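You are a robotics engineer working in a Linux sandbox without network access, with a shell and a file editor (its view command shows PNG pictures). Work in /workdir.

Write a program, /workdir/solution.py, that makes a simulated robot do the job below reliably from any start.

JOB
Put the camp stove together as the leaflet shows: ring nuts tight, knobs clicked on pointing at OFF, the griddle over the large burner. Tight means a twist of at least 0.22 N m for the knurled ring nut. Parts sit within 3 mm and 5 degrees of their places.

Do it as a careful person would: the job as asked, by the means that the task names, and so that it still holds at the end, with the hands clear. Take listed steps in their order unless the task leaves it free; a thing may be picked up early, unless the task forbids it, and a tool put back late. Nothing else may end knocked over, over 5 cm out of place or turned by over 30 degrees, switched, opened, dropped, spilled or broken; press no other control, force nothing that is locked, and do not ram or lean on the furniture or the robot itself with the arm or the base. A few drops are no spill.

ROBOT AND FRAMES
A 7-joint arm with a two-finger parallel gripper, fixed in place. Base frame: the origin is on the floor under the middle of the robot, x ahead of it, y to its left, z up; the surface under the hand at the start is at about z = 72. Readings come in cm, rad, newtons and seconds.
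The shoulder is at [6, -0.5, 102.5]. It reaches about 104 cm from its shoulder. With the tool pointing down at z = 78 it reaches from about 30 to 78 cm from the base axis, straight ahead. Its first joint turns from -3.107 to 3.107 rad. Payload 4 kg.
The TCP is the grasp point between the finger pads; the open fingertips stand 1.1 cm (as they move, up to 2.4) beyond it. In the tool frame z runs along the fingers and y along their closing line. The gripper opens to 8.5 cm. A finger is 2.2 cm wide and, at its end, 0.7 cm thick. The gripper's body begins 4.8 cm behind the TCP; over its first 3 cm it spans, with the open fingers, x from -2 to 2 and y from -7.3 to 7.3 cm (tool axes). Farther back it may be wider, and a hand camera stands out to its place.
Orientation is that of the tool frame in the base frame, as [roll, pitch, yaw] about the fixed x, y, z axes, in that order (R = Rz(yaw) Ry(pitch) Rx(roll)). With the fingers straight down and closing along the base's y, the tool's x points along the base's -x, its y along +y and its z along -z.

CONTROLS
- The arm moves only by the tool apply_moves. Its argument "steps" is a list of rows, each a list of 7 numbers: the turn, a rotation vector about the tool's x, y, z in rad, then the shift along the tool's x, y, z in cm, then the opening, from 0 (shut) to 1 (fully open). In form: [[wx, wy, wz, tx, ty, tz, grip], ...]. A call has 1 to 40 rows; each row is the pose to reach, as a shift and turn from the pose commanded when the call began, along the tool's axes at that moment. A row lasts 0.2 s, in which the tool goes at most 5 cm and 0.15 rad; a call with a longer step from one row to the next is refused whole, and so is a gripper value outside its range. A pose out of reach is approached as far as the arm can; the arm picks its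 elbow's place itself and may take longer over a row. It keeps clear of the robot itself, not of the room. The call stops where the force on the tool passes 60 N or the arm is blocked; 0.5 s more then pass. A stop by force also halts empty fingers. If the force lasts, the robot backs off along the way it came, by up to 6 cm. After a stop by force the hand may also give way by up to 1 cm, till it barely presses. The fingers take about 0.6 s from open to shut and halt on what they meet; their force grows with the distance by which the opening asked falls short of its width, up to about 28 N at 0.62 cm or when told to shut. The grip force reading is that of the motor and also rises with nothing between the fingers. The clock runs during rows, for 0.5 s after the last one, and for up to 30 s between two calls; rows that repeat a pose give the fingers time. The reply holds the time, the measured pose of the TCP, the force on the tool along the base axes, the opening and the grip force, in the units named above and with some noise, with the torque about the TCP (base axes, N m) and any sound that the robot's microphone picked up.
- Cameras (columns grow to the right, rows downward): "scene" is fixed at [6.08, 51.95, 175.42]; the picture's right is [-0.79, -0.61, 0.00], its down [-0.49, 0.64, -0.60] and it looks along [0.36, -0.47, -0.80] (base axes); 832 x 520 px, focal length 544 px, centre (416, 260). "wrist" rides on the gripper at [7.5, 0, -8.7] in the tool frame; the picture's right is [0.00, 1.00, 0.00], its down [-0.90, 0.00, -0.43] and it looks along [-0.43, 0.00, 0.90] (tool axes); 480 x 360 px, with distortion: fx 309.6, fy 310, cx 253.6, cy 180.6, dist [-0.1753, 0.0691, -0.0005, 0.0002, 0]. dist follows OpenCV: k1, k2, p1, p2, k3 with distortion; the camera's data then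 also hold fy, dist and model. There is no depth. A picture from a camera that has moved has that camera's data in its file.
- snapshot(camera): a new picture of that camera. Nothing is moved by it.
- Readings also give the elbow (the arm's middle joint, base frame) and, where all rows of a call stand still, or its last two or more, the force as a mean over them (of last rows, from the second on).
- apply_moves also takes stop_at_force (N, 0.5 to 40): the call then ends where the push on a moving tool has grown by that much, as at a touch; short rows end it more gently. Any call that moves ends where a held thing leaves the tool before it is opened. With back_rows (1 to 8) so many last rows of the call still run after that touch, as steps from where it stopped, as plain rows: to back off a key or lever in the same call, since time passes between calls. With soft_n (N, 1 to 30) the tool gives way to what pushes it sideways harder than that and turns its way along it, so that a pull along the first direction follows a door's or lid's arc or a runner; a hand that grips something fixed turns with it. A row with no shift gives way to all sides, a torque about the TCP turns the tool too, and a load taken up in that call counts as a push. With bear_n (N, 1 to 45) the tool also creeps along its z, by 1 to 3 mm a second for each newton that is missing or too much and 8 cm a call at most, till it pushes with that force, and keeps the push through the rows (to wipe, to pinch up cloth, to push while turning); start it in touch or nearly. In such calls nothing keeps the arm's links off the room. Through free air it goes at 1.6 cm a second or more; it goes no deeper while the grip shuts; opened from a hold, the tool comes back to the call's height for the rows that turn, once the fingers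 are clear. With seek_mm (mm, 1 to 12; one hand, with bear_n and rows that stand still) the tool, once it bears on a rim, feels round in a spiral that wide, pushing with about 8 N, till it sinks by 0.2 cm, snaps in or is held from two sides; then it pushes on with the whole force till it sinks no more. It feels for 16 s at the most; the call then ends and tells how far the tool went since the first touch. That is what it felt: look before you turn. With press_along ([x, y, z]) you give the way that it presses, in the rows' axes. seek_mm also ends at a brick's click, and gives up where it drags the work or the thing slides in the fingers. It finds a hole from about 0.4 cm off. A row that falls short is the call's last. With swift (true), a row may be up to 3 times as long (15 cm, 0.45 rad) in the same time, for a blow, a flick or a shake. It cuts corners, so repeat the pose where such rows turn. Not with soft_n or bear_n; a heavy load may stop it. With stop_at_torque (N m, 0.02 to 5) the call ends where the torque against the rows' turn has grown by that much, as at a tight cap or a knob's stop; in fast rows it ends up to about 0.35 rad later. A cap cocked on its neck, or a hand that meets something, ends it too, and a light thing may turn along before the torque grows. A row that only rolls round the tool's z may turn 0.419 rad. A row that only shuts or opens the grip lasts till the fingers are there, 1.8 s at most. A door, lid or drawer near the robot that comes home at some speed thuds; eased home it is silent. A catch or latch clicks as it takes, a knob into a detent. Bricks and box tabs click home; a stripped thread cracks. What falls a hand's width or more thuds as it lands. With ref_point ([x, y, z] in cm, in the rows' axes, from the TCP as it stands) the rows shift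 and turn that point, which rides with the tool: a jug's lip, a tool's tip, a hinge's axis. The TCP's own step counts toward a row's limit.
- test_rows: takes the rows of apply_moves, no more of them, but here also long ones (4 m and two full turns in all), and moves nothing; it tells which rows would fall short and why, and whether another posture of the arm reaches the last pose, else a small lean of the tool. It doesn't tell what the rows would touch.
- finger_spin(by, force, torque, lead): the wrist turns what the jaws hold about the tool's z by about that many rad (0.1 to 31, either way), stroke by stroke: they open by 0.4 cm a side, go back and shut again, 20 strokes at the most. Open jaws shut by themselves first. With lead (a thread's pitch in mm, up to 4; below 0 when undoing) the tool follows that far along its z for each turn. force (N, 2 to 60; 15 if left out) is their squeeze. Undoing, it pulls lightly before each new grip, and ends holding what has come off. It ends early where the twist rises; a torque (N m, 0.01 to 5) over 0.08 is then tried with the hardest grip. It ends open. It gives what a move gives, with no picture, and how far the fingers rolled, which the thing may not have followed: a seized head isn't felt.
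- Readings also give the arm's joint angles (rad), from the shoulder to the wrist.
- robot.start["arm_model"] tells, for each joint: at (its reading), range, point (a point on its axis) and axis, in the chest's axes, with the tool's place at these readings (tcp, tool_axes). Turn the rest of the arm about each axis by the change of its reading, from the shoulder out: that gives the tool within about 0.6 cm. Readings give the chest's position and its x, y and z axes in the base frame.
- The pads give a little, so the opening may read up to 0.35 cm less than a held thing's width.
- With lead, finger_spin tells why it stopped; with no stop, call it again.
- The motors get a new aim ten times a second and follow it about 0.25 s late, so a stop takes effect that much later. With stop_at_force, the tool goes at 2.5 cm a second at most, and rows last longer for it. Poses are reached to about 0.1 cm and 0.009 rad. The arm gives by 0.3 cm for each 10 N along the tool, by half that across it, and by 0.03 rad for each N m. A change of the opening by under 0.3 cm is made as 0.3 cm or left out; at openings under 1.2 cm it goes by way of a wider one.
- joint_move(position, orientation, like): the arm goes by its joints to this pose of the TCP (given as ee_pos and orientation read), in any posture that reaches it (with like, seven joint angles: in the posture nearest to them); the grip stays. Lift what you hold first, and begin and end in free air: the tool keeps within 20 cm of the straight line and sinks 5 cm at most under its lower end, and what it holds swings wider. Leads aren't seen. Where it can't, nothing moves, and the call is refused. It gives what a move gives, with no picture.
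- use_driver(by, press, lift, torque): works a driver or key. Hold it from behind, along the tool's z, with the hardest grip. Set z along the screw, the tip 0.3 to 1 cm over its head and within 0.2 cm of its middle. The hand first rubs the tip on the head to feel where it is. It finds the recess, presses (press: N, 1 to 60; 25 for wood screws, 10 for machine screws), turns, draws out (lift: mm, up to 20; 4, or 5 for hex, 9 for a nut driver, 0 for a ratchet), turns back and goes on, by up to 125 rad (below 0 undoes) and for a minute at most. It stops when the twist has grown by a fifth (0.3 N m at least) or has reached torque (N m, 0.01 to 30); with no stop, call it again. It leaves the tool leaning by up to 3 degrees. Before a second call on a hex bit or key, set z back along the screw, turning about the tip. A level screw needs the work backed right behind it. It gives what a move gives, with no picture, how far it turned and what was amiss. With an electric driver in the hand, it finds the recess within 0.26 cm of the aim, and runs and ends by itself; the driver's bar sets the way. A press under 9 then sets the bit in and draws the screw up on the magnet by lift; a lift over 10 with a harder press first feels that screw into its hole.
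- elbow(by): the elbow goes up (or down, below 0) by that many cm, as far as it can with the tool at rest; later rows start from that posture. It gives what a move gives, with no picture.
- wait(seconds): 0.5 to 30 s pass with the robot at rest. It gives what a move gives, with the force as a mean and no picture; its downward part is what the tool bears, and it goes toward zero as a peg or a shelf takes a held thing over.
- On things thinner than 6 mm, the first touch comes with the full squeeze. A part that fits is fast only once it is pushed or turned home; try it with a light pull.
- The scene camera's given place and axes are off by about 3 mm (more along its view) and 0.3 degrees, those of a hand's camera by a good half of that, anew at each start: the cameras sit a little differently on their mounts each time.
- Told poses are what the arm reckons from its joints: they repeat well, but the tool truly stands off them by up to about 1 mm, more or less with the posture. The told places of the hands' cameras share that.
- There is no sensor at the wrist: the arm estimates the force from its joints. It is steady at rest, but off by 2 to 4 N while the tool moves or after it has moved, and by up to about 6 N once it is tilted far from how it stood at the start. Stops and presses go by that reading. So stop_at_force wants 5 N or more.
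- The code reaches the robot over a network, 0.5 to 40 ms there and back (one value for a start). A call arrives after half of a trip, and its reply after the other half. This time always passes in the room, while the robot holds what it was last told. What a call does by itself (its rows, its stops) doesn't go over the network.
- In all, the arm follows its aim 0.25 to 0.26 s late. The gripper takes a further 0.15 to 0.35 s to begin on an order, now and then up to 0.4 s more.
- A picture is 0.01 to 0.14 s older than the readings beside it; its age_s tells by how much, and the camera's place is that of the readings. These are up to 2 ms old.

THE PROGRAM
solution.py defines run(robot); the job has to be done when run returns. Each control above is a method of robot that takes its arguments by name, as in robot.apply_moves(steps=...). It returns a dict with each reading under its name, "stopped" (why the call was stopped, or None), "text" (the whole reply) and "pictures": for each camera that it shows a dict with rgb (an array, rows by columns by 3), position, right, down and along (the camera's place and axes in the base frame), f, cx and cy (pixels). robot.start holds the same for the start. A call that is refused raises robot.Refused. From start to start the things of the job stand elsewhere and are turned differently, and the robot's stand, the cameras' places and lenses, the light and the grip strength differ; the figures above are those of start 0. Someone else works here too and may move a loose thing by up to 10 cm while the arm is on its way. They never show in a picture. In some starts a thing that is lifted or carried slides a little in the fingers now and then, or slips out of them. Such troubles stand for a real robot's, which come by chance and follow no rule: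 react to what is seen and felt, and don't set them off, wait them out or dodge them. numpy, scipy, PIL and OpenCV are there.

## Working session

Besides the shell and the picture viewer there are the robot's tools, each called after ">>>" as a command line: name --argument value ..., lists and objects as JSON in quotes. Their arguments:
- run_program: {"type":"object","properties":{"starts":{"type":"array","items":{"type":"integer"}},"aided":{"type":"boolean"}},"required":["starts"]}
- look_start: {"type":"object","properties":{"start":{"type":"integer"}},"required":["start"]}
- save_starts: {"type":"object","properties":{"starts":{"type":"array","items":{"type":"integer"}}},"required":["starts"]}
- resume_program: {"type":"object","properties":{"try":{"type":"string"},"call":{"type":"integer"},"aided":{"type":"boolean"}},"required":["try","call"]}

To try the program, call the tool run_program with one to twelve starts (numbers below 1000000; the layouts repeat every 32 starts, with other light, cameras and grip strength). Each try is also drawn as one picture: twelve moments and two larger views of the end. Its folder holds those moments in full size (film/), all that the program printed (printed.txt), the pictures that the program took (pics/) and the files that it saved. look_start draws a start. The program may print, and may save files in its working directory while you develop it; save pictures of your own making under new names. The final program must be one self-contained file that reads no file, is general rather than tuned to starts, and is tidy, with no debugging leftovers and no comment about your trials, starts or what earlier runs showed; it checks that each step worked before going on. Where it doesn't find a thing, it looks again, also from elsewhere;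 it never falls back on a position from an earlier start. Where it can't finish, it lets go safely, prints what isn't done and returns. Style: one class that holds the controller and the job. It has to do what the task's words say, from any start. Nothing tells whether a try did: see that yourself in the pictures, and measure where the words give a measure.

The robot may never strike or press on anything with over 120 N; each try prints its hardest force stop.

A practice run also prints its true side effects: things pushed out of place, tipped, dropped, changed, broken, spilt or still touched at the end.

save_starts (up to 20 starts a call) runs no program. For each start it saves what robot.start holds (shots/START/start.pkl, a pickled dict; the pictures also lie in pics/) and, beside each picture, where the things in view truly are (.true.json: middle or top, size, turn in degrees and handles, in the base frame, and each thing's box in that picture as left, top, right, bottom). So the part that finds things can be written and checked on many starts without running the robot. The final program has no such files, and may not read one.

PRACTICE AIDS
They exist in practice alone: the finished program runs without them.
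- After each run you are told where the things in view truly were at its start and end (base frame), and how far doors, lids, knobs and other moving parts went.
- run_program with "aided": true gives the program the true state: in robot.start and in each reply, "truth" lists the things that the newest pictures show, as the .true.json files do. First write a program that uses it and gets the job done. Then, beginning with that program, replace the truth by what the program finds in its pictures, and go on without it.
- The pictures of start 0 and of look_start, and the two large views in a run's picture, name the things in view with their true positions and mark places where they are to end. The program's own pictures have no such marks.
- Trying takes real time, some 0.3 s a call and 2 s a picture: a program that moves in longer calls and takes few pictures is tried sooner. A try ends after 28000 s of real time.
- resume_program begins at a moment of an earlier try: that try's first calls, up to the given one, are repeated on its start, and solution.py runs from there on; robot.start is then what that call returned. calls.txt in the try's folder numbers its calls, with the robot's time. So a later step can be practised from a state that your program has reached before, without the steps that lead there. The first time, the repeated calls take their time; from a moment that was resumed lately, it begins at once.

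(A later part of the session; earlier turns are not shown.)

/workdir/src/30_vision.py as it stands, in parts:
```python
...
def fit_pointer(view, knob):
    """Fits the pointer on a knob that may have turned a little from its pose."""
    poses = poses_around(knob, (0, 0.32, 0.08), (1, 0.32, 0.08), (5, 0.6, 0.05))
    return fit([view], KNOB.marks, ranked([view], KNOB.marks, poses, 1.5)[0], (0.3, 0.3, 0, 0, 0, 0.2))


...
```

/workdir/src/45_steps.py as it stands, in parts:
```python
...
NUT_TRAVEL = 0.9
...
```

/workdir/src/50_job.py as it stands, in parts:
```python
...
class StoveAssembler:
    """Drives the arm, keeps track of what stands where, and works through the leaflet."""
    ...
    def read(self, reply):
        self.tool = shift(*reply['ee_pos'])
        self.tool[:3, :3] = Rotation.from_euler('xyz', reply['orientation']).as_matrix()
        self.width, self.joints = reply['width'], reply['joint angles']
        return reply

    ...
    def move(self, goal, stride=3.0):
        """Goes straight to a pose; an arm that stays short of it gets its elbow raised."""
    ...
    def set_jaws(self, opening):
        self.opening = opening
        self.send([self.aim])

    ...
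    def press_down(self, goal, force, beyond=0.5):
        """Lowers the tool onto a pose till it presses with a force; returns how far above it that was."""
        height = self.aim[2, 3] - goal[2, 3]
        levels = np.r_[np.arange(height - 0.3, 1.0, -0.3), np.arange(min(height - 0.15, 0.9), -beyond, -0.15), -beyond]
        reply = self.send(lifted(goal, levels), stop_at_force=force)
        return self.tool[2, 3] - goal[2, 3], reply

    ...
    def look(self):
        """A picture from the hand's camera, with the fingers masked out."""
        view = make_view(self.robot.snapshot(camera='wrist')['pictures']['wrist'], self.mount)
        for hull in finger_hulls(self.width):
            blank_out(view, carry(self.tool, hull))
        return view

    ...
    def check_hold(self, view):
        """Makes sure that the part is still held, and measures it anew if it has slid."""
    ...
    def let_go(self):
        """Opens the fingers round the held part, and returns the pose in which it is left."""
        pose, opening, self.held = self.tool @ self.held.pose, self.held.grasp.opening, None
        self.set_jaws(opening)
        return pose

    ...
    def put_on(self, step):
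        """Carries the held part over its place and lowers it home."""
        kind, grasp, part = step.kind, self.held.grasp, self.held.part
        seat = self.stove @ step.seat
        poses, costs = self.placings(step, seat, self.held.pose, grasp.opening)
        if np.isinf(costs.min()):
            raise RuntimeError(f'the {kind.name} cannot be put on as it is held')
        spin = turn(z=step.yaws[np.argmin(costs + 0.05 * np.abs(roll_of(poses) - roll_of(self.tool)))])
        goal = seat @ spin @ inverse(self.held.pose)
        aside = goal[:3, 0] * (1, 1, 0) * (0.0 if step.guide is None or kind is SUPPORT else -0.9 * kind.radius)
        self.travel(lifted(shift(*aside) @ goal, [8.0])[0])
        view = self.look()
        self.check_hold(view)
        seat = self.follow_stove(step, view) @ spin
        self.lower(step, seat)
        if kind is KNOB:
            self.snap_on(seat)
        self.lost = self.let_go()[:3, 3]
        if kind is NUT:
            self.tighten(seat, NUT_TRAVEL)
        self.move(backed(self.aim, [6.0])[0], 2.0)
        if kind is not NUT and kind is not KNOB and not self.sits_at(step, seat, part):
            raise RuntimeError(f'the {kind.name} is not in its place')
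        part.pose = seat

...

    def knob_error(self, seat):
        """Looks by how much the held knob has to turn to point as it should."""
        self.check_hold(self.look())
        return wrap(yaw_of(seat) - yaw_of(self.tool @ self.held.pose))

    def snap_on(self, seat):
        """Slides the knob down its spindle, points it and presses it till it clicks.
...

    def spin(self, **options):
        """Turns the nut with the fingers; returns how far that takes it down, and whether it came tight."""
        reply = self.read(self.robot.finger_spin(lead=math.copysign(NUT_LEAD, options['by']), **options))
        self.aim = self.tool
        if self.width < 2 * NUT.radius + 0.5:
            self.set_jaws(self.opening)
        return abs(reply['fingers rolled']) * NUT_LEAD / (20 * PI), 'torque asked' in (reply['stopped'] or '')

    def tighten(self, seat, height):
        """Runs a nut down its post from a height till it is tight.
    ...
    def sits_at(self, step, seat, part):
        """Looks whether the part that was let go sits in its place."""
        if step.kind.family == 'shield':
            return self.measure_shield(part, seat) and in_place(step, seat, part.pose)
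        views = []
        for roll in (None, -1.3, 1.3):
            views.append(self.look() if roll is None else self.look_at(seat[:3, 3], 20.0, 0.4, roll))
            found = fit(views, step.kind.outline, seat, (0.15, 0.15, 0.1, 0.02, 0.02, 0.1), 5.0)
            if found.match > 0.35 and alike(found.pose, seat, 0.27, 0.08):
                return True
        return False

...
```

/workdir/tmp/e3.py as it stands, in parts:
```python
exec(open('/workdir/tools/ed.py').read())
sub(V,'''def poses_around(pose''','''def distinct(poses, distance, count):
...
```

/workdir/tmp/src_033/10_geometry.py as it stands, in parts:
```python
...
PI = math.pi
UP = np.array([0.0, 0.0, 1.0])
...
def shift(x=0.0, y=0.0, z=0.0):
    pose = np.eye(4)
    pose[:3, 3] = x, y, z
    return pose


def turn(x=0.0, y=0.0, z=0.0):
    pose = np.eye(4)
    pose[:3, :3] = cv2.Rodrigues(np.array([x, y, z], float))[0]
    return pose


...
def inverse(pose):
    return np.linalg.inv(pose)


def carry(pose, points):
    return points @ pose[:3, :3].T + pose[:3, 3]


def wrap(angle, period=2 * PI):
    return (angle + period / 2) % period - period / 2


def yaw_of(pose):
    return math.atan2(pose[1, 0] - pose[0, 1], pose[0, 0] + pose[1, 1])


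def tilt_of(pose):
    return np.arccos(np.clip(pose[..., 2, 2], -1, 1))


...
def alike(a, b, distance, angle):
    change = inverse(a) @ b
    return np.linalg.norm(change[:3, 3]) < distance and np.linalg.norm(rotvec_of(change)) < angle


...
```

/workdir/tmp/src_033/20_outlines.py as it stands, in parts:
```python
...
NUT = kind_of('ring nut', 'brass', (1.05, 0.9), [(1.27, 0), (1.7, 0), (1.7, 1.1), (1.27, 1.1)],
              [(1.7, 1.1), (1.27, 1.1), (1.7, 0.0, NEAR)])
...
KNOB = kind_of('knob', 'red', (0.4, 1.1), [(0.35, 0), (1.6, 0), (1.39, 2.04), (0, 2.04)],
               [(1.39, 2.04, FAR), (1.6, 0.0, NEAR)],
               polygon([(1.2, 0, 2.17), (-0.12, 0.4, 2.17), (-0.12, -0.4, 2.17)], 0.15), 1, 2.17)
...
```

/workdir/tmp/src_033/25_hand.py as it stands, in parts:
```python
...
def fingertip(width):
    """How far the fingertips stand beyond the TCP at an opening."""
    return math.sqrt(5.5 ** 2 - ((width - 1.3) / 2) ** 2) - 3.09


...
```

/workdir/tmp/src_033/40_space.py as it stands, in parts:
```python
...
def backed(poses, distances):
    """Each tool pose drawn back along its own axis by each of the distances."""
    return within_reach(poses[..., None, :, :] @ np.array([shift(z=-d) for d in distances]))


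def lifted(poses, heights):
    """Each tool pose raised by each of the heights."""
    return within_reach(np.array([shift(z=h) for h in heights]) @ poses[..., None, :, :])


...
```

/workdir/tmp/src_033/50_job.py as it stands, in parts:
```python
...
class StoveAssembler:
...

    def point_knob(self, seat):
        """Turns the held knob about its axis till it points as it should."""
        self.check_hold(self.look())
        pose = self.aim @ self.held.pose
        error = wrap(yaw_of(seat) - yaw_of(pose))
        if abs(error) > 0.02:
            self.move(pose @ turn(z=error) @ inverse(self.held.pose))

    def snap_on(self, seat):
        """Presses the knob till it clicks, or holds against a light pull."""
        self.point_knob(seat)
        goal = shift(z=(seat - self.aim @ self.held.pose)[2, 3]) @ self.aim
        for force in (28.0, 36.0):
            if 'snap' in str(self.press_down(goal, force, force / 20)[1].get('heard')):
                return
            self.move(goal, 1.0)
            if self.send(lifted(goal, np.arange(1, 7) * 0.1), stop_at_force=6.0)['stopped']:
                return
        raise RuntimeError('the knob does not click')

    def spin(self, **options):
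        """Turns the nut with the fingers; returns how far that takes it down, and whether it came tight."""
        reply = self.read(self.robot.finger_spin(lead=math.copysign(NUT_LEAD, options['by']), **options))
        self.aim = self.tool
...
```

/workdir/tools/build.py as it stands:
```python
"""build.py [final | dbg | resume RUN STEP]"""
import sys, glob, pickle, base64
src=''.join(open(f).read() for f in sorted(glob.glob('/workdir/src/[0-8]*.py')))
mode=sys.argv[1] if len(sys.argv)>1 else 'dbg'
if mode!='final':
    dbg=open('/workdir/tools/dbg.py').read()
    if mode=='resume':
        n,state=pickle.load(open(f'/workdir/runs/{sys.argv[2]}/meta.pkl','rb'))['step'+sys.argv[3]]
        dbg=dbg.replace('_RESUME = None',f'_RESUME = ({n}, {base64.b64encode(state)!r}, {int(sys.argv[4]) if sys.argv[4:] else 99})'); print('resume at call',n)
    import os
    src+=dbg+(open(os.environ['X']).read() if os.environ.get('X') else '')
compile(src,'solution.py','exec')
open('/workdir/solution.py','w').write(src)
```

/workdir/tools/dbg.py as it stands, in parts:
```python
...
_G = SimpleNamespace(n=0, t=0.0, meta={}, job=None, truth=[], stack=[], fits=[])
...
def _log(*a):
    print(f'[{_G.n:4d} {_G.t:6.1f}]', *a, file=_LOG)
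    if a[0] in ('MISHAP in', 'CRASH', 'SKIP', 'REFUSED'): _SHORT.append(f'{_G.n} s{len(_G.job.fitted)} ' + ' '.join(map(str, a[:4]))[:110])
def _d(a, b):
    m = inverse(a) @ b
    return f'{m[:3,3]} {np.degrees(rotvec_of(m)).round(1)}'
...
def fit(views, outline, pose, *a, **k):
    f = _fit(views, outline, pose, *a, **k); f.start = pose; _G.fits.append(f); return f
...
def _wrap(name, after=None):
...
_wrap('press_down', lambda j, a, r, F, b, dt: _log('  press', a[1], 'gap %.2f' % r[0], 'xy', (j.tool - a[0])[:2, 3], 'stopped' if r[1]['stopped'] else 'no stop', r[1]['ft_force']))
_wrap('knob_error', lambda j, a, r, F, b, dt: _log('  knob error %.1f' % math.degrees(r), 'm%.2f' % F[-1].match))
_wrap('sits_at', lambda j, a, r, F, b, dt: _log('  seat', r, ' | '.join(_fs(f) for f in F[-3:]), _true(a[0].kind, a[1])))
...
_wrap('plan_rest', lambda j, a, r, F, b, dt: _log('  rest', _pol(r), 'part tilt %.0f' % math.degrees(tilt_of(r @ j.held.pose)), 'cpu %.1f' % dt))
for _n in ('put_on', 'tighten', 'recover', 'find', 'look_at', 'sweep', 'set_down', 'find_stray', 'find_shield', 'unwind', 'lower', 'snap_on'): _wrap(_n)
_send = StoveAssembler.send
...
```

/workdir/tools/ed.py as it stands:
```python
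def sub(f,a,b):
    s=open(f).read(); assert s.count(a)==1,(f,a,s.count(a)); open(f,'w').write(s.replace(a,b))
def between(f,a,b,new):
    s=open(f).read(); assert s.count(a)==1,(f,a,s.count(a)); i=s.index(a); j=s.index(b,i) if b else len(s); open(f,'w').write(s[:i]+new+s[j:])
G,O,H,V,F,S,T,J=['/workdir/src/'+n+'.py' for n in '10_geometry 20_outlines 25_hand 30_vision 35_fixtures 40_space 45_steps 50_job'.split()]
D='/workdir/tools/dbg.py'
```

```bash
cd /workdir && cp -r src tmp/src_040 && sed -n 120,136p src/20_outlines.py && cat > tools/x_knob3.py <<'EOF'

_all = leaflet_steps()
leaflet_steps = lambda: [_all[12], _all[13]]
def _pointer(self, seat, tag):
    f = fit_pointer(self.look(), seat)
    _log('  pointer', tag, 'm%.2f s%.2f' % (f.match, f.seen), _d(seat, f.pose))
def _snap(self, seat):
    self.press_down(shift(z=(seat - self.aim @ self.held.pose)[2, 3]) @ self.aim, 20.0, -0.15)
    error = self.knob_error(seat)
    if abs(error) > 0.02:
        self.move(self.aim @ self.held.pose @ turn(z=error) @ inverse(self.held.pose))
        self.knob_error(seat)
    keep = self.held
    self.let_go()
    _pointer(self, seat, 'let go')
    self.move(lifted(self.aim, [3.0])[0], 1.0)
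    _pointer(self, seat, 'lifted')
    self.set_jaws(0.0)
    tip = np.array([1.1 * np.clip(-self.aim[2, 0] / 0.1, -1, 1), 0.0, fingertip(0.0)])
    goal = shift(*(carry(seat, KNOB.height * UP) - carry(self.aim, tip))) @ self.aim
    self.move(lifted(goal, [0.8])[0], 1.0)
    self.press_down(goal, 5.0)
    for k in range(12):
        r = self.read(self.robot.apply_moves(steps=[[0, 0, 0, *(self.aim[:3, :3].T @ (-0.1 * UP)), 0.0]] * 2))
        _log('   step', k, 'gap %.2f' % (self.tool[2, 3] - goal[2, 3]), r['ft_force'], r.get('heard'))
        if r.get('heard'): break
    self.read(self.robot.apply_moves(steps=[[0, 0, 0, *(self.aim[:3, :3].T @ (h * UP)), 0.0] for h in (0.5, 1.0, 2.0, 3.0)]))
    self.aim = self.tool
    self.set_jaws(keep.grasp.opening)
    _pointer(self, seat, 'pressed')
    self.held = keep
StoveAssembler.snap_on = _snap
EOF
X=tools/x_knob3.py python3 tools/build.py dbg
```

```text
              [(1.7, 1.1), (1.27, 1.1), (1.7, 0.0, NEAR)])
CUPS = cup_kind('large', 2.6), cup_kind('small', 1.9)
RINGS = ring_kind('large', 2.6), ring_kind('small', 1.9)
TOPS = top_kind('large', 2.7), top_kind('small', 2.0)
SUPPORT = kind_of('pan support', 'dark', (4.4, 0.8), [(5.2, 0), (5.2, 1.55), (4.47, 1.55), (4.47, 0)],
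                  [(5.2, 1.55, FAR), (4.47, 1.55, NEAR), (5.2, 0.0, NEAR), (4.47, 0.0, FAR)],
                  rectangle(3.1, 5.15, -0.225, 0.225, 6.6, 0.25), 4, 6.6)
KNOB = kind_of('knob', 'red', (0.4, 1.1), [(0.35, 0), (1.6, 0), (1.39, 2.04), (0, 2.04)],
               [(1.39, 2.04, FAR), (1.6, 0.0, NEAR)],
               polygon([(1.2, 0, 2.17), (-0.12, 0.4, 2.17), (-0.12, -0.4, 2.17)], 0.15), 1, 2.17)
GRIDDLE = kind_of('griddle', 'dark', (0.0, 0.5), [(5.7, 0), (5.7, 1.0), (0, 1.0)], [(5.7, 1.0)],
                  rectangle(4.98, 5.38, -1.1, 1.1, 3.6, 0.2), 2, 3.6)
SHORT_SHIELD, LONG_SHIELD = shield_kind('short', 11.0), shield_kind('long', 25.0)
CONTRASTS = {'brass': (1, 0, -1), 'red': (1, -1, 0), 'silver': (-1, 0, 1), 'dark': (-0.5, -0.5, 0)}
ROUND_KINDS = [BOWL, NUT, *CUPS, *RINGS, *TOPS, SUPPORT, KNOB, GRIDDLE]

DECK_Z = TABLE_Z + 5.0
```

>>> run_program --starts '[167,165,158,162]' --aided true

```text
start 167: the program ran to its end; ended at 207 s after 118 calls; force stops 0; side effects: none; picture: runs/040_start167/film.png
truly, at the start (base frame, cm): camp stove body middle [24.9, 44.5, 75.9], turned -47.0 degrees; drip bowl middle [57.8, 40.9, 72.7], turned -140.0 degrees; large burner cup middle [11.7, 33.0, 73.2], turned -160.0 degrees; large flame ring middle [43.2, 14.1, 72.7], turned 157.0 degrees; large burner top middle [26.8, 82.0, 72.6], turned -110.0 degrees; pan support middle [14.5, 71.1, 75.3], turned -52.0 degrees; drip bowl middle [67.3, 18.7, 72.7], turned 78.0 degrees; small burner cup middle [46.7, 43.4, 73.2], turned 51.0 degrees; small flame ring middle [52.4, 17.3, 72.7], turned -97.0 degrees; small burner top middle [29.3, 18.6, 72.6], turned -38.0 degrees; pan support middle [-3.7, 79.9, 75.3], turned -111.0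 degrees; short wind shield middle [29.6, 62.7, 78.0], turned -30.0 degrees; short wind shield middle [42.4, 55.3, 78.0], turned -30.0 degrees; long wind shield middle [38.1, 62.6, 78.0], turned -30.0 degrees; pitta griddle middle [4.4, 57.5, 73.8], turned -32.0 degrees; knurled ring nut middle [33.6, 23.9, 72.5], turned -80.0 degrees
truly, at the end (base frame, cm): camp stove body middle [24.9, 44.5, 75.9], turned -47.0 degrees; drip bowl middle [57.8, 40.9, 72.7], turned -140.0 degrees; large burner cup middle [11.7, 33.0, 73.2], turned -160.0 degrees; large flame ring middle [43.2, 14.1, 72.7], turned 157.0 degrees; large burner top middle [26.8, 82.0, 72.6], turned -110.0 degrees; pan support middle [14.5, 71.1, 75.3], turned -52.0 degrees; drip bowl middle [67.3, 18.7, 72.7], turned 78.0 degrees; small burner cup middle [46.7, 43.4, 73.2], turned 51.0 degrees; small flame ring middle [52.4, 17.3, 72.7], turned -97.0 degrees; small burner top middle [29.3, 18.6, 72.6], turned -38.0 degrees; pan support middle [-3.7, 79.9, 75.3], turned -111.0 degrees; short wind shield middle [29.6, 62.7, 78.0], turned -30.0 degrees; short wind shield middle [42.4, 55.3, 78.0], turned -30.0 degrees; long wind shield middle [38.1, 62.6, 78.0], turned -30.0 degrees; pitta griddle middle [4.4, 57.5, 73.8], turned -32.0 degrees; knurled ring nut middle [33.6, 23.9, 72.5], turned -80.0 degrees
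fitted 2, 0 notes

start 165: the program ran to its end; ended at 176 s after 117 calls; force stops 0; side effects: none; picture: runs/040_start165/film.png
truly, at the start (base frame, cm): camp stove body middle [31.5, 45.7, 75.9], turned -45.0 degrees; drip bowl middle [68.6, 12.0, 72.7], turned -18.0 degrees; large burner cup middle [44.5, 17.5, 73.2], turned -36.0 degrees; large flame ring middle [51.2, 22.5, 72.7], turned 145.0 degrees; large burner top middle [7.6, 50.5, 72.6], turned 140.0 degrees; pan support middle [35.4, 75.7, 75.3], turned -72.0 degrees; drip bowl middle [66.5, 35.3, 72.7], turned -66.0 degrees; small burner cup middle [31.3, 24.8, 73.2], turned 27.0 degrees; small flame ring middle [45.0, 29.5, 72.7], turned 165.0 degrees; small burner top middle [52.1, 12.7, 72.6], turned 13.0 degrees; pan support middle [20.0, 85.0, 75.3], turned 26.0 degrees; short wind shield middle [42.5, 55.2, 78.0], turned -40.0 degrees; short wind shield middle [53.9, 45.7, 78.0], turned -40.0 degrees; long wind shield middle [50.9, 53.7, 78.0], turned -40.0 degrees; pitta griddle middle [11.9, 62.5, 73.8], turned -46.0 degrees; knurled ring nut middle [38.7, 21.6, 72.5], turned 86.0 degrees
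truly, at the end (base frame, cm): camp stove body middle [31.5, 45.7, 75.9], turned -45.0 degrees; drip bowl middle [68.6, 12.0, 72.7], turned -18.0 degrees; large burner cup middle [44.5, 17.5, 73.2], turned -36.0 degrees; large flame ring middle [51.2, 22.5, 72.7], turned 145.0 degrees; large burner top middle [7.6, 50.5, 72.6], turned 140.0 degrees; pan support middle [35.4, 75.7, 75.3], turned -72.0 degrees; drip bowl middle [66.5, 35.3, 72.7], turned -66.0 degrees; small burner cup middle [31.3, 24.8, 73.2], turned 27.0 degrees; small flame ring middle [45.0, 29.5, 72.7], turned 165.0 degrees; small burner top middle [52.1, 12.7, 72.6], turned 13.0 degrees; pan support middle [20.0, 85.0, 75.3], turned 26.0 degrees; short wind shield middle [42.5, 55.2, 78.0], turned -40.0 degrees; short wind shield middle [53.9, 45.7, 78.0], turned -40.0 degrees; long wind shield middle [50.9, 53.7, 78.0], turned -40.0 degrees; pitta griddle middle [11.9, 62.5, 73.8], turned -46.0 degrees; knurled ring nut middle [38.7, 21.6, 72.5], turned 86.0 degrees
fitted 2, 0 notes

start 158: the program ran to its end; ended at 184 s after 121 calls; force stops 0; side effects: none; picture: runs/040_start158/film.png
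truly, at the start (base frame, cm): camp stove body middle [38.6, 34.9, 75.9], turned -40.0 degrees; drip bowl middle [67.3, 56.4, 72.7], turned 123.0 degrees; large burner cup middle [77.0, -5.5, 73.2], turned -61.0 degrees; large flame ring middle [56.5, 4.8, 72.7], turned 112.0 degrees; large burner top middle [8.3, 60.9, 72.6], turned -66.0 degrees; pan support middle [36.3, 68.2, 75.3], turned -10.0 degrees; drip bowl middle [68.1, 15.8, 72.7], turned 107.0 degrees; small burner cup middle [78.4, 26.0, 73.2], turned 120.0 degrees; small flame ring middle [76.2, 8.0, 72.7], turned 153.0 degrees; small burner top middle [85.9, 9.1, 72.6], turned 131.0 degrees; pan support middle [14.7, 76.2, 75.3], turned 100.0 degrees; short wind shield middle [47.7, 50.9, 78.0], turned -48.0 degrees; short wind shield middle [57.7, 39.9, 78.0], turned -48.0 degrees; long wind shield middle [55.8, 48.2, 78.0], turned -48.0 degrees; pitta griddle middle [20.3, 50.2, 73.8], turned -43.0 degrees; knurled ring nut middle [51.4, 11.3, 72.5], turned 34.0 degrees
truly, at the end (base frame, cm): camp stove body middle [38.6, 34.9, 75.9], turned -40.0 degrees; drip bowl middle [67.3, 56.4, 72.7], turned 123.0 degrees; large burner cup middle [77.0, -5.5, 73.2], turned -61.0 degrees; large flame ring middle [56.5, 4.8, 72.7], turned 112.0 degrees; large burner top middle [8.3, 60.9, 72.6], turned -66.0 degrees; pan support middle [36.3, 68.2, 75.3], turned -10.0 degrees; drip bowl middle [68.1, 15.8, 72.7], turned 107.0 degrees; small burner cup middle [78.4, 26.0, 73.2], turned 120.0 degrees; small flame ring middle [76.2, 8.0, 72.7], turned 153.0 degrees; small burner top middle [85.9, 9.1, 72.6], turned 131.0 degrees; pan support middle [14.7, 76.2, 75.3], turned 100.0 degrees; short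 wind shield middle [47.7, 50.9, 78.0], turned -48.0 degrees; short wind shield middle [57.7, 39.9, 78.0], turned -48.0 degrees; long wind shield middle [55.8, 48.2, 78.0], turned -48.0 degrees; pitta griddle middle [20.3, 50.2, 73.8], turned -43.0 degrees; knurled ring nut middle [51.4, 11.3, 72.5], turned 34.0 degrees
fitted 2, 0 notes

start 162: the program ran to its end; ended at 183 s after 121 calls; force stops 0; side effects: none; picture: runs/040_start162/film.png
truly, at the start (base frame, cm): camp stove body middle [34.4, 36.0, 75.9], turned -44.0 degrees; drip bowl middle [65.5, 28.8, 72.7], turned -35.0 degrees; large burner cup middle [40.2, 8.4, 73.2], turned -83.0 degrees; large flame ring middle [53.1, 0.0, 72.7], turned -100.0 degrees; large burner top middle [-0.8, 63.4, 72.6], turned 141.0 degrees; pan support middle [27.4, 65.5, 75.3], turned -51.0 degrees; drip bowl middle [72.7, 12.8, 72.7], turned 126.0 degrees; small burner cup middle [59.5, 21.5, 73.2], turned 132.0 degrees; small flame ring middle [57.3, 9.0, 72.7], turned -17.0 degrees; small burner top middle [46.2, 19.1, 72.6], turned -70.0 degrees; pan support middle [10.7, 76.4, 75.3], turned -118.0 degrees; short wind shield middle [43.6, 49.3, 78.0], turned -46.0 degrees; short wind shield middle [53.9, 38.7, 78.0], turned -46.0 degrees; long wind shield middle [51.7, 47.0, 78.0], turned -46.0 degrees; pitta griddle middle [12.7, 53.3, 73.8], turned -33.0 degrees; knurled ring nut middle [49.3, 13.5, 72.5], turned 46.0 degrees
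truly, at the end (base frame, cm): camp stove body middle [34.4, 36.0, 75.9], turned -44.0 degrees; drip bowl middle [65.5, 28.8, 72.7], turned -35.0 degrees; large burner cup middle [40.2, 8.4, 73.2], turned -83.0 degrees; large flame ring middle [53.1, 0.0, 72.7], turned -100.0 degrees; large burner top middle [-0.8, 63.4, 72.6], turned 141.0 degrees; pan support middle [27.4, 65.5, 75.3], turned -51.0 degrees; drip bowl middle [72.7, 12.8, 72.7], turned 126.0 degrees; small burner cup middle [59.5, 21.5, 73.2], turned 132.0 degrees; small flame ring middle [57.3, 9.0, 72.7], turned -17.0 degrees; small burner top middle [46.2, 19.1, 72.6], turned -70.0 degrees; pan support middle [10.7, 76.4, 75.3], turned -118.0 degrees; short wind shield middle [43.6, 49.3, 78.0], turned -46.0 degrees; short wind shield middle [53.9, 38.7, 78.0], turned -46.0 degrees; long wind shield middle [51.7, 47.0, 78.0], turned -46.0 degrees; pitta griddle middle [12.7, 53.3, 73.8], turned -33.0 degrees; knurled ring nut middle [49.3, 13.5, 72.5], turned 46.0 degrees
fitted 2, 0 notes
```

```bash
cd /workdir && for d in runs/040*; do echo == $d; grep -E "pointer|   step|knob error|  press|follow" $d/log.txt | cut -c14-120; done
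```

```text
== runs/040_start158
   follow r39 az50 roll1.06 lean[ 0. -1.] m0.80 s0.36 [ 0.07 -0.01  0.  ] [ 0.   0.  -0.1] | m0.93 s1.00 [ 
   press 6.0 gap 0.13 xy [0.01 0.01] stopped [0.5, 0.9, 1.8]
   press 20.0 gap 0.13 xy [0.   0.01] no stop [0.8, 1.0, 1.8]
   knob error 0.2 m0.94
   pointer let go m0.88 s1.00 [-0.03 -0.02  0.  ] [ 0.   0.  -0.8]
   pointer lifted m0.92 s1.00 [-0.02 -0.02  0.  ] [ 0.   0.  -0.2]
   press 5.0 gap 0.12 xy [0.03 0.04] stopped [-0.1, 0.9, 2.6]
    step 0 gap 0.12 [0.0, 0.8, 4.2] None
    step 1 gap 0.11 [-0.4, 0.1, 6.5] None
    step 2 gap 0.11 [-0.8, -0.3, 8.8] None
    step 3 gap 0.10 [-1.1, -0.6, 11.0] None
    step 4 gap 0.10 [-1.3, -1.1, 13.3] None
    step 5 gap 0.09 [-1.7, -1.6, 15.5] None
    step 6 gap 0.08 [-2.0, -1.9, 17.4] None
    step 7 gap -0.01 [-1.5, -2.1, 18.0] snap
   pointer pressed m0.89 s1.00 [0.   0.03 0.  ] [0.  0.  0.5]
   follow r39 az39 roll1.24 lean[-0. -0.] m0.85 s0.33 [-0.02  0.01 -0.01] [0.  0.  0.1] | m0.93 s1.00 [ 0. 
   press 6.0 gap 0.11 xy [0.01 0.03] stopped [0.5, 0.8, 2.7]
   press 20.0 gap 0.11 xy [0. 0.] no stop [0.4, 0.8, 2.5]
   knob error -0.0 m0.94
   pointer let go m0.89 s1.00 [-0.08 -0.07  0.  ] [0. 0. 0.]
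   pointer lifted m0.86 s1.00 [-0.08 -0.03  0.  ] [ 0.   0.  -1.1]
   press 5.0 gap 0.12 xy [0.02 0.03] stopped [0.2, 0.7, 1.9]
    step 0 gap 0.12 [0.1, 0.5, 3.5] None
    step 1 gap 0.11 [0.0, -0.1, 5.7] None
    step 2 gap 0.11 [-0.3, 0.8, 7.7] None
    step 3 gap 0.10 [0.2, -0.7, 9.8] None
    step 4 gap 0.10 [-0.9, 0.4, 11.9] None
    step 5 gap 0.09 [0.1, -0.3, 13.9] None
    step 6 gap 0.09 [-0.4, -0.3, 16.1] None
    step 7 gap 0.08 [-0.8, -0.8, 18.2] None
    step 8 gap -0.00 [-1.3, -0.4, 19.0] snap
   pointer pressed m0.88 s1.00 [ 0.   -0.01  0.  ] [ 0.   0.  -0.4]
== runs/040_start162
   follow r37 az59 roll0.03 lean[-0.  0.] m0.83 s0.52 [-0.    0.02 -0.01] [0. 0. 0.] | m0.97 s1.00 [-0.02 -
   press 6.0 gap 0.08 xy [ 0.01 -0.02] stopped [-0.1, 0.0, 0.3]
   press 20.0 gap 0.18 xy [ 0.01 -0.02] no stop [-1.7, -0.2, 0.2]
   knob error -0.0 m0.98
   pointer let go m0.93 s1.00 [-0.09 -0.07  0.  ] [0.  0.  0.1]
   pointer lifted m0.94 s1.00 [-0.07 -0.05  0.  ] [0.  0.  0.6]
   press 5.0 gap 0.13 xy [0.02 0.05] stopped [-0.6, 1.3, 0.3]
    step 0 gap 0.12 [-1.0, 1.3, 2.4] None
    step 1 gap 0.12 [-1.3, 1.7, 4.5] None
    step 2 gap 0.11 [-1.3, -0.3, 7.1] None
    step 3 gap 0.11 [-1.6, 0.2, 8.9] None
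    step 4 gap 0.10 [-0.6, -0.2, 10.9] None
    step 5 gap 0.10 [-2.0, -0.5, 13.6] None
    step 6 gap 0.09 [-2.4, -1.0, 15.8] None
    step 7 gap -0.00 [-0.6, -2.2, 16.9] snap
   pointer pressed m0.95 s1.00 [-0.01 -0.05  0.  ] [0. 0. 0.]
   follow r37 az45 roll1.56 lean[0. 0.] m0.90 s0.34 [ 0.   -0.01  0.01] [ 0.  0. -0.] | m0.97 s1.00 [-0.01 
   press 6.0 gap 0.13 xy [-0.03 -0.02] stopped [-0.4, -0.1, -0.7]
   press 20.0 gap 0.13 xy [0. 0.] no stop [-0.6, 0.0, -0.9]
   knob error 0.4 m0.98
   pointer let go m0.97 s1.00 [-0.02 -0.1   0.  ] [ 0.   0.  -0.6]
   pointer lifted m0.97 s1.00 [-0.01 -0.07  0.  ] [ 0.   0.  -0.1]
   press 5.0 gap 0.13 xy [0.02 0.01] stopped [-2.4, -1.3, 0.4]
    step 0 gap 0.12 [-2.0, -1.6, 2.6] None
    step 1 gap 0.12 [-2.3, -1.9, 4.9] None
    step 2 gap 0.11 [-1.4, -2.7, 7.0] None
    step 3 gap 0.11 [-3.1, -2.9, 9.6] None
    step 4 gap 0.10 [-2.2, -3.5, 11.6] None
    step 5 gap 0.10 [-2.5, -3.9, 14.0] None
    step 6 gap 0.09 [-2.8, -4.2, 16.0] None
    step 7 gap -0.01 [-3.1, -5.3, 16.8] snap
   pointer pressed m0.97 s1.00 [-0.01 -0.04  0.  ] [ 0.   0.  -1.1]
== runs/040_start165
   follow r46 az67 roll1.47 lean[0. 0.] m0.58 s0.39 [ 0.01 -0.06 -0.01] [ 0.  0. -0.] | m0.89 s1.00 [ 0.01 
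   press 6.0 gap 0.15 xy [0.03 0.03] stopped [-0.4, -0.4, 1.5]
   press 20.0 gap 0.15 xy [0. 0.] no stop [-0.3, -0.4, 1.4]
   knob error 0.1 m0.94
   pointer let go m0.84 s1.00 [ 0.05 -0.09  0.  ] [0.  0.  0.4]
   pointer lifted m0.82 s1.00 [ 0.03 -0.07  0.  ] [0.  0.  0.5]
   press 5.0 gap 0.12 xy [0.02 0.02] stopped [-0.4, -0.2, 0.7]
    step 0 gap 0.11 [-0.3, -0.1, 2.3] None
    step 1 gap 0.10 [-0.6, -0.7, 4.5] None
    step 2 gap 0.10 [-0.8, -1.3, 6.5] None
    step 3 gap 0.09 [-0.9, -1.9, 8.6] None
    step 4 gap 0.09 [-1.2, -2.5, 10.6] None
    step 5 gap 0.08 [-1.2, -2.9, 12.6] None
    step 6 gap 0.08 [-0.3, -2.7, 14.1] None
    step 7 gap 0.07 [-1.4, -3.8, 16.3] None
    step 8 gap -0.01 [-1.5, -3.9, 17.0] snap
   pointer pressed m0.86 s1.00 [-0.02 -0.02  0.  ] [0.  0.  0.2]
   follow r42 az58 roll0.28 lean[ 0. -0.] m0.77 s0.55 [ 0.02  0.03 -0.  ] [ 0.   0.  -0.1] | m0.94 s1.00 [ 
   press 6.0 gap 0.08 xy [0.02 0.03] stopped [0.2, 0.4, 1.2]
   press 20.0 gap 0.08 xy [0. 0.] no stop [0.2, 0.5, 1.0]
   knob error 0.1 m0.82
   pointer let go m0.77 s1.00 [ 0.01 -0.02  0.  ] [ 0.   0.  -0.2]
   pointer lifted m0.71 s1.00 [ 0.06 -0.01  0.  ] [0.  0.  0.3]
   press 5.0 gap 0.14 xy [-0.02 -0.  ] stopped [0.4, 0.2, 0.9]
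    step 0 gap 0.14 [0.5, 0.0, 2.4] None
    step 1 gap 0.13 [0.3, -0.5, 4.5] None
    step 2 gap 0.12 [-0.1, -1.0, 6.6] None
    step 3 gap 0.12 [-0.4, -1.6, 8.7] None
    step 4 gap 0.11 [-0.7, -2.1, 10.9] None
    step 5 gap 0.10 [0.3, -1.8, 12.5] None
    step 6 gap 0.10 [-1.0, -2.8, 15.0] None
    step 7 gap -0.00 [0.0, -2.8, 15.3] snap
   pointer pressed m0.71 s1.00 [0.1  0.01 0.  ] [0. 0. 0.]
== runs/040_start167
   follow r42 az75 roll1.03 lean[-0.  0.] m0.83 s0.39 [ 0.02 -0.01 -0.01] [ 0.  0. -0.] | m0.98 s1.00 [0.  
   press 6.0 gap 0.09 xy [ 0.03 -0.02] stopped [1.2, -2.6, 2.3]
   press 20.0 gap 0.09 xy [0.   0.01] no stop [1.0, -2.6, 1.8]
   knob error 0.1 m0.99
   pointer let go m0.98 s1.00 [ 0.   -0.11  0.  ] [ 0.   0.  -0.1]
   pointer lifted m0.98 s1.00 [ 0.02 -0.07  0.  ] [ 0.   0.  -0.4]
   press 5.0 gap 0.11 xy [ 0.02 -0.02] stopped [1.0, -0.2, 3.2]
    step 0 gap 0.10 [1.0, -0.5, 5.1] None
    step 1 gap 0.10 [0.8, -0.9, 7.3] None
    step 2 gap 0.09 [0.8, -1.4, 9.2] None
    step 3 gap 0.09 [0.7, -2.2, 11.5] None
    step 4 gap 0.08 [1.8, -3.2, 13.6] None
    step 5 gap 0.08 [0.6, -3.3, 15.5] None
    step 6 gap 0.07 [1.7, -4.3, 17.8] None
    step 7 gap 0.07 [1.5, -4.8, 19.9] None
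    step 8 gap -0.00 [1.3, -6.1, 20.6] snap
   pointer pressed m0.98 s1.00 [ 0.01 -0.03  0.  ] [ 0.   0.  -0.4]
   follow r40 az68 roll-2.01 lean[-0.  0.] m0.82 s0.44 [ 0.   -0.    0.01] [ 0.   0.  -0.1] | m0.97 s1.00 [
   press 6.0 gap 0.10 xy [-0.    0.01] stopped [1.6, -1.9, 1.4]
   press 20.0 gap 0.10 xy [0. 0.] no stop [1.6, -1.9, 1.2]
   knob error -0.2 m0.98
   pointer let go m0.96 s1.00 [0.04 0.13 0.  ] [0.  0.  0.1]
   pointer lifted m0.97 s1.00 [0.01 0.09 0.  ] [ 0.  0. -0.]
   press 5.0 gap 0.12 xy [0.05 0.05] stopped [0.0, -1.9, 2.0]
    step 0 gap 0.12 [-0.2, -2.0, 3.4] None
    step 1 gap 0.12 [0.2, -1.4, 5.2] None
    step 2 gap 0.11 [-0.4, -2.9, 7.8] None
    step 3 gap 0.11 [-0.2, -2.3, 9.6] None
    step 4 gap 0.10 [-1.0, -4.1, 12.4] None
    step 5 gap 0.10 [-0.8, -3.2, 14.0] None
    step 6 gap 0.09 [-0.9, -3.7, 16.4] None
    step 7 gap 0.08 [-1.1, -4.1, 18.6] None
    step 8 gap -0.01 [-0.7, -4.0, 19.2] snap
   pointer pressed m0.98 s1.00 [-0.01  0.03  0.  ] [0.  0.  0.6]
```

```bash
cd /workdir && grep -h "HEARD" runs/0[23]*/log.txt | cut -c15- | sed 's/ [a-z_/]*$//' | sort | uniq -c | sort -rn | head -20; grep -h -i "heard" runs/039_start167/calls.txt | head -3; head -c 600 runs/039_start167/calls.txt
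```

```text
    156 HEARD snap
     20 HEARD thud
     12 HEARD pop
      1 HEARD thud, thud, thud
      1 HEARD thud, thud
1 1.3 s apply_moves
2 9.2 s joint_move
3 13.9 s apply_moves
4 13.9 s snapshot
5 15.8 s apply_moves
6 15.8 s snapshot
7 17.7 s apply_moves
8 17.7 s snapshot
9 19.6 s apply_moves
10 19.6 s snapshot
11 21.7 s apply_moves
12 21.7 s snapshot
13 23.6 s apply_moves
14 23.6 s snapshot
15 25.5 s apply_moves
16 25.6 s snapshot
17 27.6 s apply_moves
18 27.6 s snapshot
19 34.9 s apply_moves
20 34.9 s snapshot
21 37.4 s apply_moves
22 37.4 s snapshot
23 39.7 s apply_moves
24 39.7 s snapshot
25 42.0 s apply_moves
26 42.0 s snapshot
27 44.0 s snapshot
28 76.8 s apply_moves
29 76.8 s snapshot
30 80.9 s apply_
```

```bash
cd /workdir && cat > tmp/e.py <<'EOF'
exec(open('/workdir/tools/ed.py').read())
between(J,"    def knob_error(self, seat):","    def spin(self",'''    def point_knob(self, seat):
        """Slides the held knob down its spindle and turns it till it points as it should."""
        self.press_down(shift(z=(seat - self.aim @ self.held.pose)[2, 3]) @ self.aim, 20.0, -0.15)
        for _ in range(3):
            self.check_hold(self.look())
            error = wrap(yaw_of(seat) - yaw_of(self.tool @ self.held.pose))
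            if abs(error) < 0.02:
                return
            self.move(self.aim @ self.held.pose @ turn(z=error) @ inverse(self.held.pose))

    def click_on(self, seat):
        """Presses a knob that sits on its spindle till it clicks, with the lowest edge of the shut fingertips."""
        self.move(lifted(self.aim, [3.0])[0], 1.0)
        self.set_jaws(0.0)
        edge = np.array([1.1 * np.clip(-10 * self.aim[2, 0], -1, 1), 0.0, fingertip(0.0)])
        goal = shift(*carry(seat, KNOB.height * UP) - carry(self.aim, edge)) @ self.aim
        for force in (28.0, 36.0):
            self.move(lifted(goal, [0.8])[0], 1.0)
            if 'snap' in str(self.press_down(goal, force, force / 15)[1].get('heard')):
                return
        raise RuntimeError('the knob does not click on')

''')
sub(J,'''            self.snap_on(seat)
        self.lost = self.let_go()[:3, 3]
        if kind is NUT:
            self.tighten(seat, NUT_TRAVEL)
        self.move(backed(self.aim, [6.0])[0], 2.0)
        if kind is not NUT and kind is not KNOB and not self.sits_at(step, seat, part):''','''            self.point_knob(seat)
        self.lost = self.let_go()[:3, 3]
        if kind is NUT:
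            self.tighten(seat, NUT_TRAVEL)
        elif kind is KNOB:
            self.click_on(seat)
        self.move(backed(self.aim, [6.0])[0], 2.0)
        if kind is not NUT and not self.sits_at(step, seat, part):''')
sub(J,'''            found = fit(views, step.kind.outline, seat, (0.15, 0.15, 0.1, 0.02, 0.02, 0.1), 5.0)
            if found.match > 0.35 and alike(found.pose, seat, 0.27, 0.08):''','''            if step.kind is KNOB:
                found, least = fit_pointer(views[-1], seat), 0.5
            else:
                found, least = fit(views, step.kind.outline, seat, (0.15, 0.15, 0.1, 0.02, 0.02, 0.1), 5.0), 0.35
            if found.match > least and alike(found.pose, seat, 0.27, 0.08):''')
sub(D,"_wrap('knob_error', lambda j, a, r, F, b, dt: _log('  knob error %.1f' % math.degrees(r), 'm%.2f' % F[-1].match))","_wrap('point_knob', lambda j, a, r, F, b, dt: _log('  knob error %.1f' % math.degrees(wrap(yaw_of(a[0]) - yaw_of(j.tool @ j.held.pose))), 'm%.2f' % F[-1].match))")
sub(D,"'lower', 'snap_on')","'lower', 'click_on')")
EOF
python3 tmp/e.py
cat > tools/x_knob4.py <<'EOF'

_all = leaflet_steps()
leaflet_steps = lambda: [_all[12], _all[13]]
_wg = wall_grasps
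_G.done = set()
def wall_grasps(kind, tilt):
    g = _wg(kind, tilt)
    if len(_G.job.fitted) == 0 and tilt < 0.2:
        g = [x for x in g if PI - tilt_of(x.pose) > 0.5]
    return g
_pk2 = StoveAssembler.point_knob
def _pk3(self, seat):
    if len(self.fitted) == 1 and 1 not in _G.done:
        _G.done.add(1); seat = seat @ turn(z=0.15)
    return _pk2(self, seat)
StoveAssembler.point_knob = _pk3
EOF
X=tools/x_knob4.py python3 tools/build.py dbg
```

```text
(no output)
```

>>> run_program --starts '[167,165,158]' --aided true

```text
start 167: the program ran to its end; ended at 356 s after 173 calls; force stops 0; side effects: none; picture: runs/041_start167/film.png
truly, at the start (base frame, cm): camp stove body middle [24.9, 44.5, 75.9], turned -47.0 degrees; drip bowl middle [57.8, 40.9, 72.7], turned -140.0 degrees; large burner cup middle [11.7, 33.0, 73.2], turned -160.0 degrees; large flame ring middle [43.2, 14.1, 72.7], turned 157.0 degrees; large burner top middle [26.8, 82.0, 72.6], turned -110.0 degrees; pan support middle [14.5, 71.1, 75.3], turned -52.0 degrees; drip bowl middle [67.3, 18.7, 72.7], turned 78.0 degrees; small burner cup middle [46.7, 43.4, 73.2], turned 51.0 degrees; small flame ring middle [52.4, 17.3, 72.7], turned -97.0 degrees; small burner top middle [29.3, 18.6, 72.6], turned -38.0 degrees; pan support middle [-3.7, 79.9, 75.3], turned -111.0 degrees; short wind shield middle [29.6, 62.7, 78.0], turned -30.0 degrees; short wind shield middle [42.4, 55.3, 78.0], turned -30.0 degrees; long wind shield middle [38.1, 62.6, 78.0], turned -30.0 degrees; pitta griddle middle [4.4, 57.5, 73.8], turned -32.0 degrees; knurled ring nut middle [33.6, 23.9, 72.5], turned -80.0 degrees
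truly, at the end (base frame, cm): camp stove body middle [24.9, 44.5, 75.9], turned -47.0 degrees; drip bowl middle [57.8, 40.9, 72.7], turned -140.0 degrees; large burner cup middle [11.7, 33.0, 73.2], turned -160.0 degrees; large flame ring middle [43.2, 14.1, 72.7], turned 157.0 degrees; large burner top middle [26.8, 82.0, 72.6], turned -110.0 degrees; pan support middle [14.5, 71.1, 75.3], turned -52.0 degrees; small burner cup middle [46.7, 43.4, 73.2], turned 51.0 degrees; small flame ring middle [52.4, 17.3, 72.7], turned -97.0 degrees; small burner top middle [29.3, 18.6, 72.6], turned -38.0 degrees; pan support middle [-3.7, 79.9, 75.3], turned -111.0 degrees; short wind shield middle [29.6, 62.7, 78.0], turned -30.0 degrees; short wind shield middle [42.4, 55.3, 78.0], turned -30.0 degrees; long wind shield middle [38.1, 62.6, 78.0], turned -30.0 degrees; pitta griddle middle [4.4, 57.5, 73.8], turned -32.0 degrees; knurled ring nut middle [33.6, 23.9, 72.5], turned -80.0 degrees; control knob middle [16.2, 41.8, 78.4], turned -47.0 degrees
94 s1 MISHAP in put_on : the knob is not in its place
fitted 2, 1 notes

start 165: the program ran to its end; ended at 431 s after 229 calls; force stops 0; side effects: none; picture: runs/041_start165/film.png
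truly, at the start (base frame, cm): camp stove body middle [31.5, 45.7, 75.9], turned -45.0 degrees; drip bowl middle [68.6, 12.0, 72.7], turned -18.0 degrees; large burner cup middle [44.5, 17.5, 73.2], turned -36.0 degrees; large flame ring middle [51.2, 22.5, 72.7], turned 145.0 degrees; large burner top middle [7.6, 50.5, 72.6], turned 140.0 degrees; pan support middle [35.4, 75.7, 75.3], turned -72.0 degrees; drip bowl middle [66.5, 35.3, 72.7], turned -66.0 degrees; small burner cup middle [31.3, 24.8, 73.2], turned 27.0 degrees; small flame ring middle [45.0, 29.5, 72.7], turned 165.0 degrees; small burner top middle [52.1, 12.7, 72.6], turned 13.0 degrees; pan support middle [20.0, 85.0, 75.3], turned 26.0 degrees; short wind shield middle [42.5, 55.2, 78.0], turned -40.0 degrees; short wind shield middle [53.9, 45.7, 78.0], turned -40.0 degrees; long wind shield middle [50.9, 53.7, 78.0], turned -40.0 degrees; pitta griddle middle [11.9, 62.5, 73.8], turned -46.0 degrees; knurled ring nut middle [38.7, 21.6, 72.5], turned 86.0 degrees
truly, at the end (base frame, cm): camp stove body middle [31.5, 45.7, 75.9], turned -45.0 degrees; drip bowl middle [68.6, 12.0, 72.7], turned -18.0 degrees; large burner cup middle [44.5, 17.5, 73.2], turned -36.0 degrees; large flame ring middle [51.2, 22.5, 72.7], turned 145.0 degrees; large burner top middle [7.6, 50.5, 72.6], turned 140.0 degrees; pan support middle [35.4, 75.7, 75.3], turned -72.0 degrees; drip bowl middle [66.5, 35.3, 72.7], turned -66.0 degrees; small burner cup middle [31.3, 24.8, 73.2], turned 27.0 degrees; small flame ring middle [45.0, 29.5, 72.7], turned 165.0 degrees; small burner top middle [52.1, 12.7, 72.6], turned 13.0 degrees; pan support middle [20.0, 85.0, 75.3], turned 26.0 degrees; short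 wind shield middle [42.5, 55.2, 78.0], turned -40.0 degrees; short wind shield middle [53.9, 45.7, 78.0], turned -40.0 degrees; long wind shield middle [50.9, 53.7, 78.0], turned -40.0 degrees; pitta griddle middle [11.9, 62.5, 73.8], turned -46.0 degrees; knurled ring nut middle [38.7, 21.6, 72.5], turned 86.0 degrees
101 s1 MISHAP in put_on : the knob is not in its place
148 s1 MISHAP in find/sweep : a move was stopped: stopped in row 11: the arm was blocked (arm near the robot's body);
fitted 2, 2 notes

start 158: the program ran to its end; ended at 446 s after 237 calls; force stops 0; side effects: none; picture: runs/041_start158/film.png
truly, at the start (base frame, cm): camp stove body middle [38.6, 34.9, 75.9], turned -40.0 degrees; drip bowl middle [67.3, 56.4, 72.7], turned 123.0 degrees; large burner cup middle [77.0, -5.5, 73.2], turned -61.0 degrees; large flame ring middle [56.5, 4.8, 72.7], turned 112.0 degrees; large burner top middle [8.3, 60.9, 72.6], turned -66.0 degrees; pan support middle [36.3, 68.2, 75.3], turned -10.0 degrees; drip bowl middle [68.1, 15.8, 72.7], turned 107.0 degrees; small burner cup middle [78.4, 26.0, 73.2], turned 120.0 degrees; small flame ring middle [76.2, 8.0, 72.7], turned 153.0 degrees; small burner top middle [85.9, 9.1, 72.6], turned 131.0 degrees; pan support middle [14.7, 76.2, 75.3], turned 100.0 degrees; short wind shield middle [47.7, 50.9, 78.0], turned -48.0 degrees; short wind shield middle [57.7, 39.9, 78.0], turned -48.0 degrees; long wind shield middle [55.8, 48.2, 78.0], turned -48.0 degrees; pitta griddle middle [20.3, 50.2, 73.8], turned -43.0 degrees; knurled ring nut middle [51.4, 11.3, 72.5], turned 34.0 degrees
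truly, at the end (base frame, cm): camp stove body middle [38.5, 34.8, 75.9], turned -40.0 degrees; drip bowl middle [67.3, 56.4, 72.7], turned 123.0 degrees; large burner cup middle [77.0, -5.5, 73.2], turned -61.0 degrees; large flame ring middle [56.5, 4.8, 72.7], turned 112.0 degrees; large burner top middle [8.3, 60.9, 72.6], turned -66.0 degrees; pan support middle [36.3, 68.2, 75.3], turned -10.0 degrees; drip bowl middle [68.1, 15.8, 72.7], turned 107.0 degrees; small burner cup middle [78.4, 26.0, 73.2], turned 120.0 degrees; small flame ring middle [76.2, 8.0, 72.7], turned 153.0 degrees; small burner top middle [85.9, 9.1, 72.6], turned 131.0 degrees; pan support middle [14.7, 76.2, 75.3], turned 100.0 degrees; short wind shield middle [47.7, 50.9, 78.0], turned -48.0 degrees; short wind shield middle [57.7, 39.9, 78.0], turned -48.0 degrees; long wind shield middle [55.8, 48.2, 78.0], turned -48.0 degrees; pitta griddle middle [20.3, 50.2, 73.8], turned -43.0 degrees; knurled ring nut middle [51.4, 11.3, 72.5], turned 34.0 degrees
107 s1 MISHAP in put_on : the knob is not in its place
156 s1 MISHAP in put_on : the knob is not in its place
fitted 2, 2 notes
```

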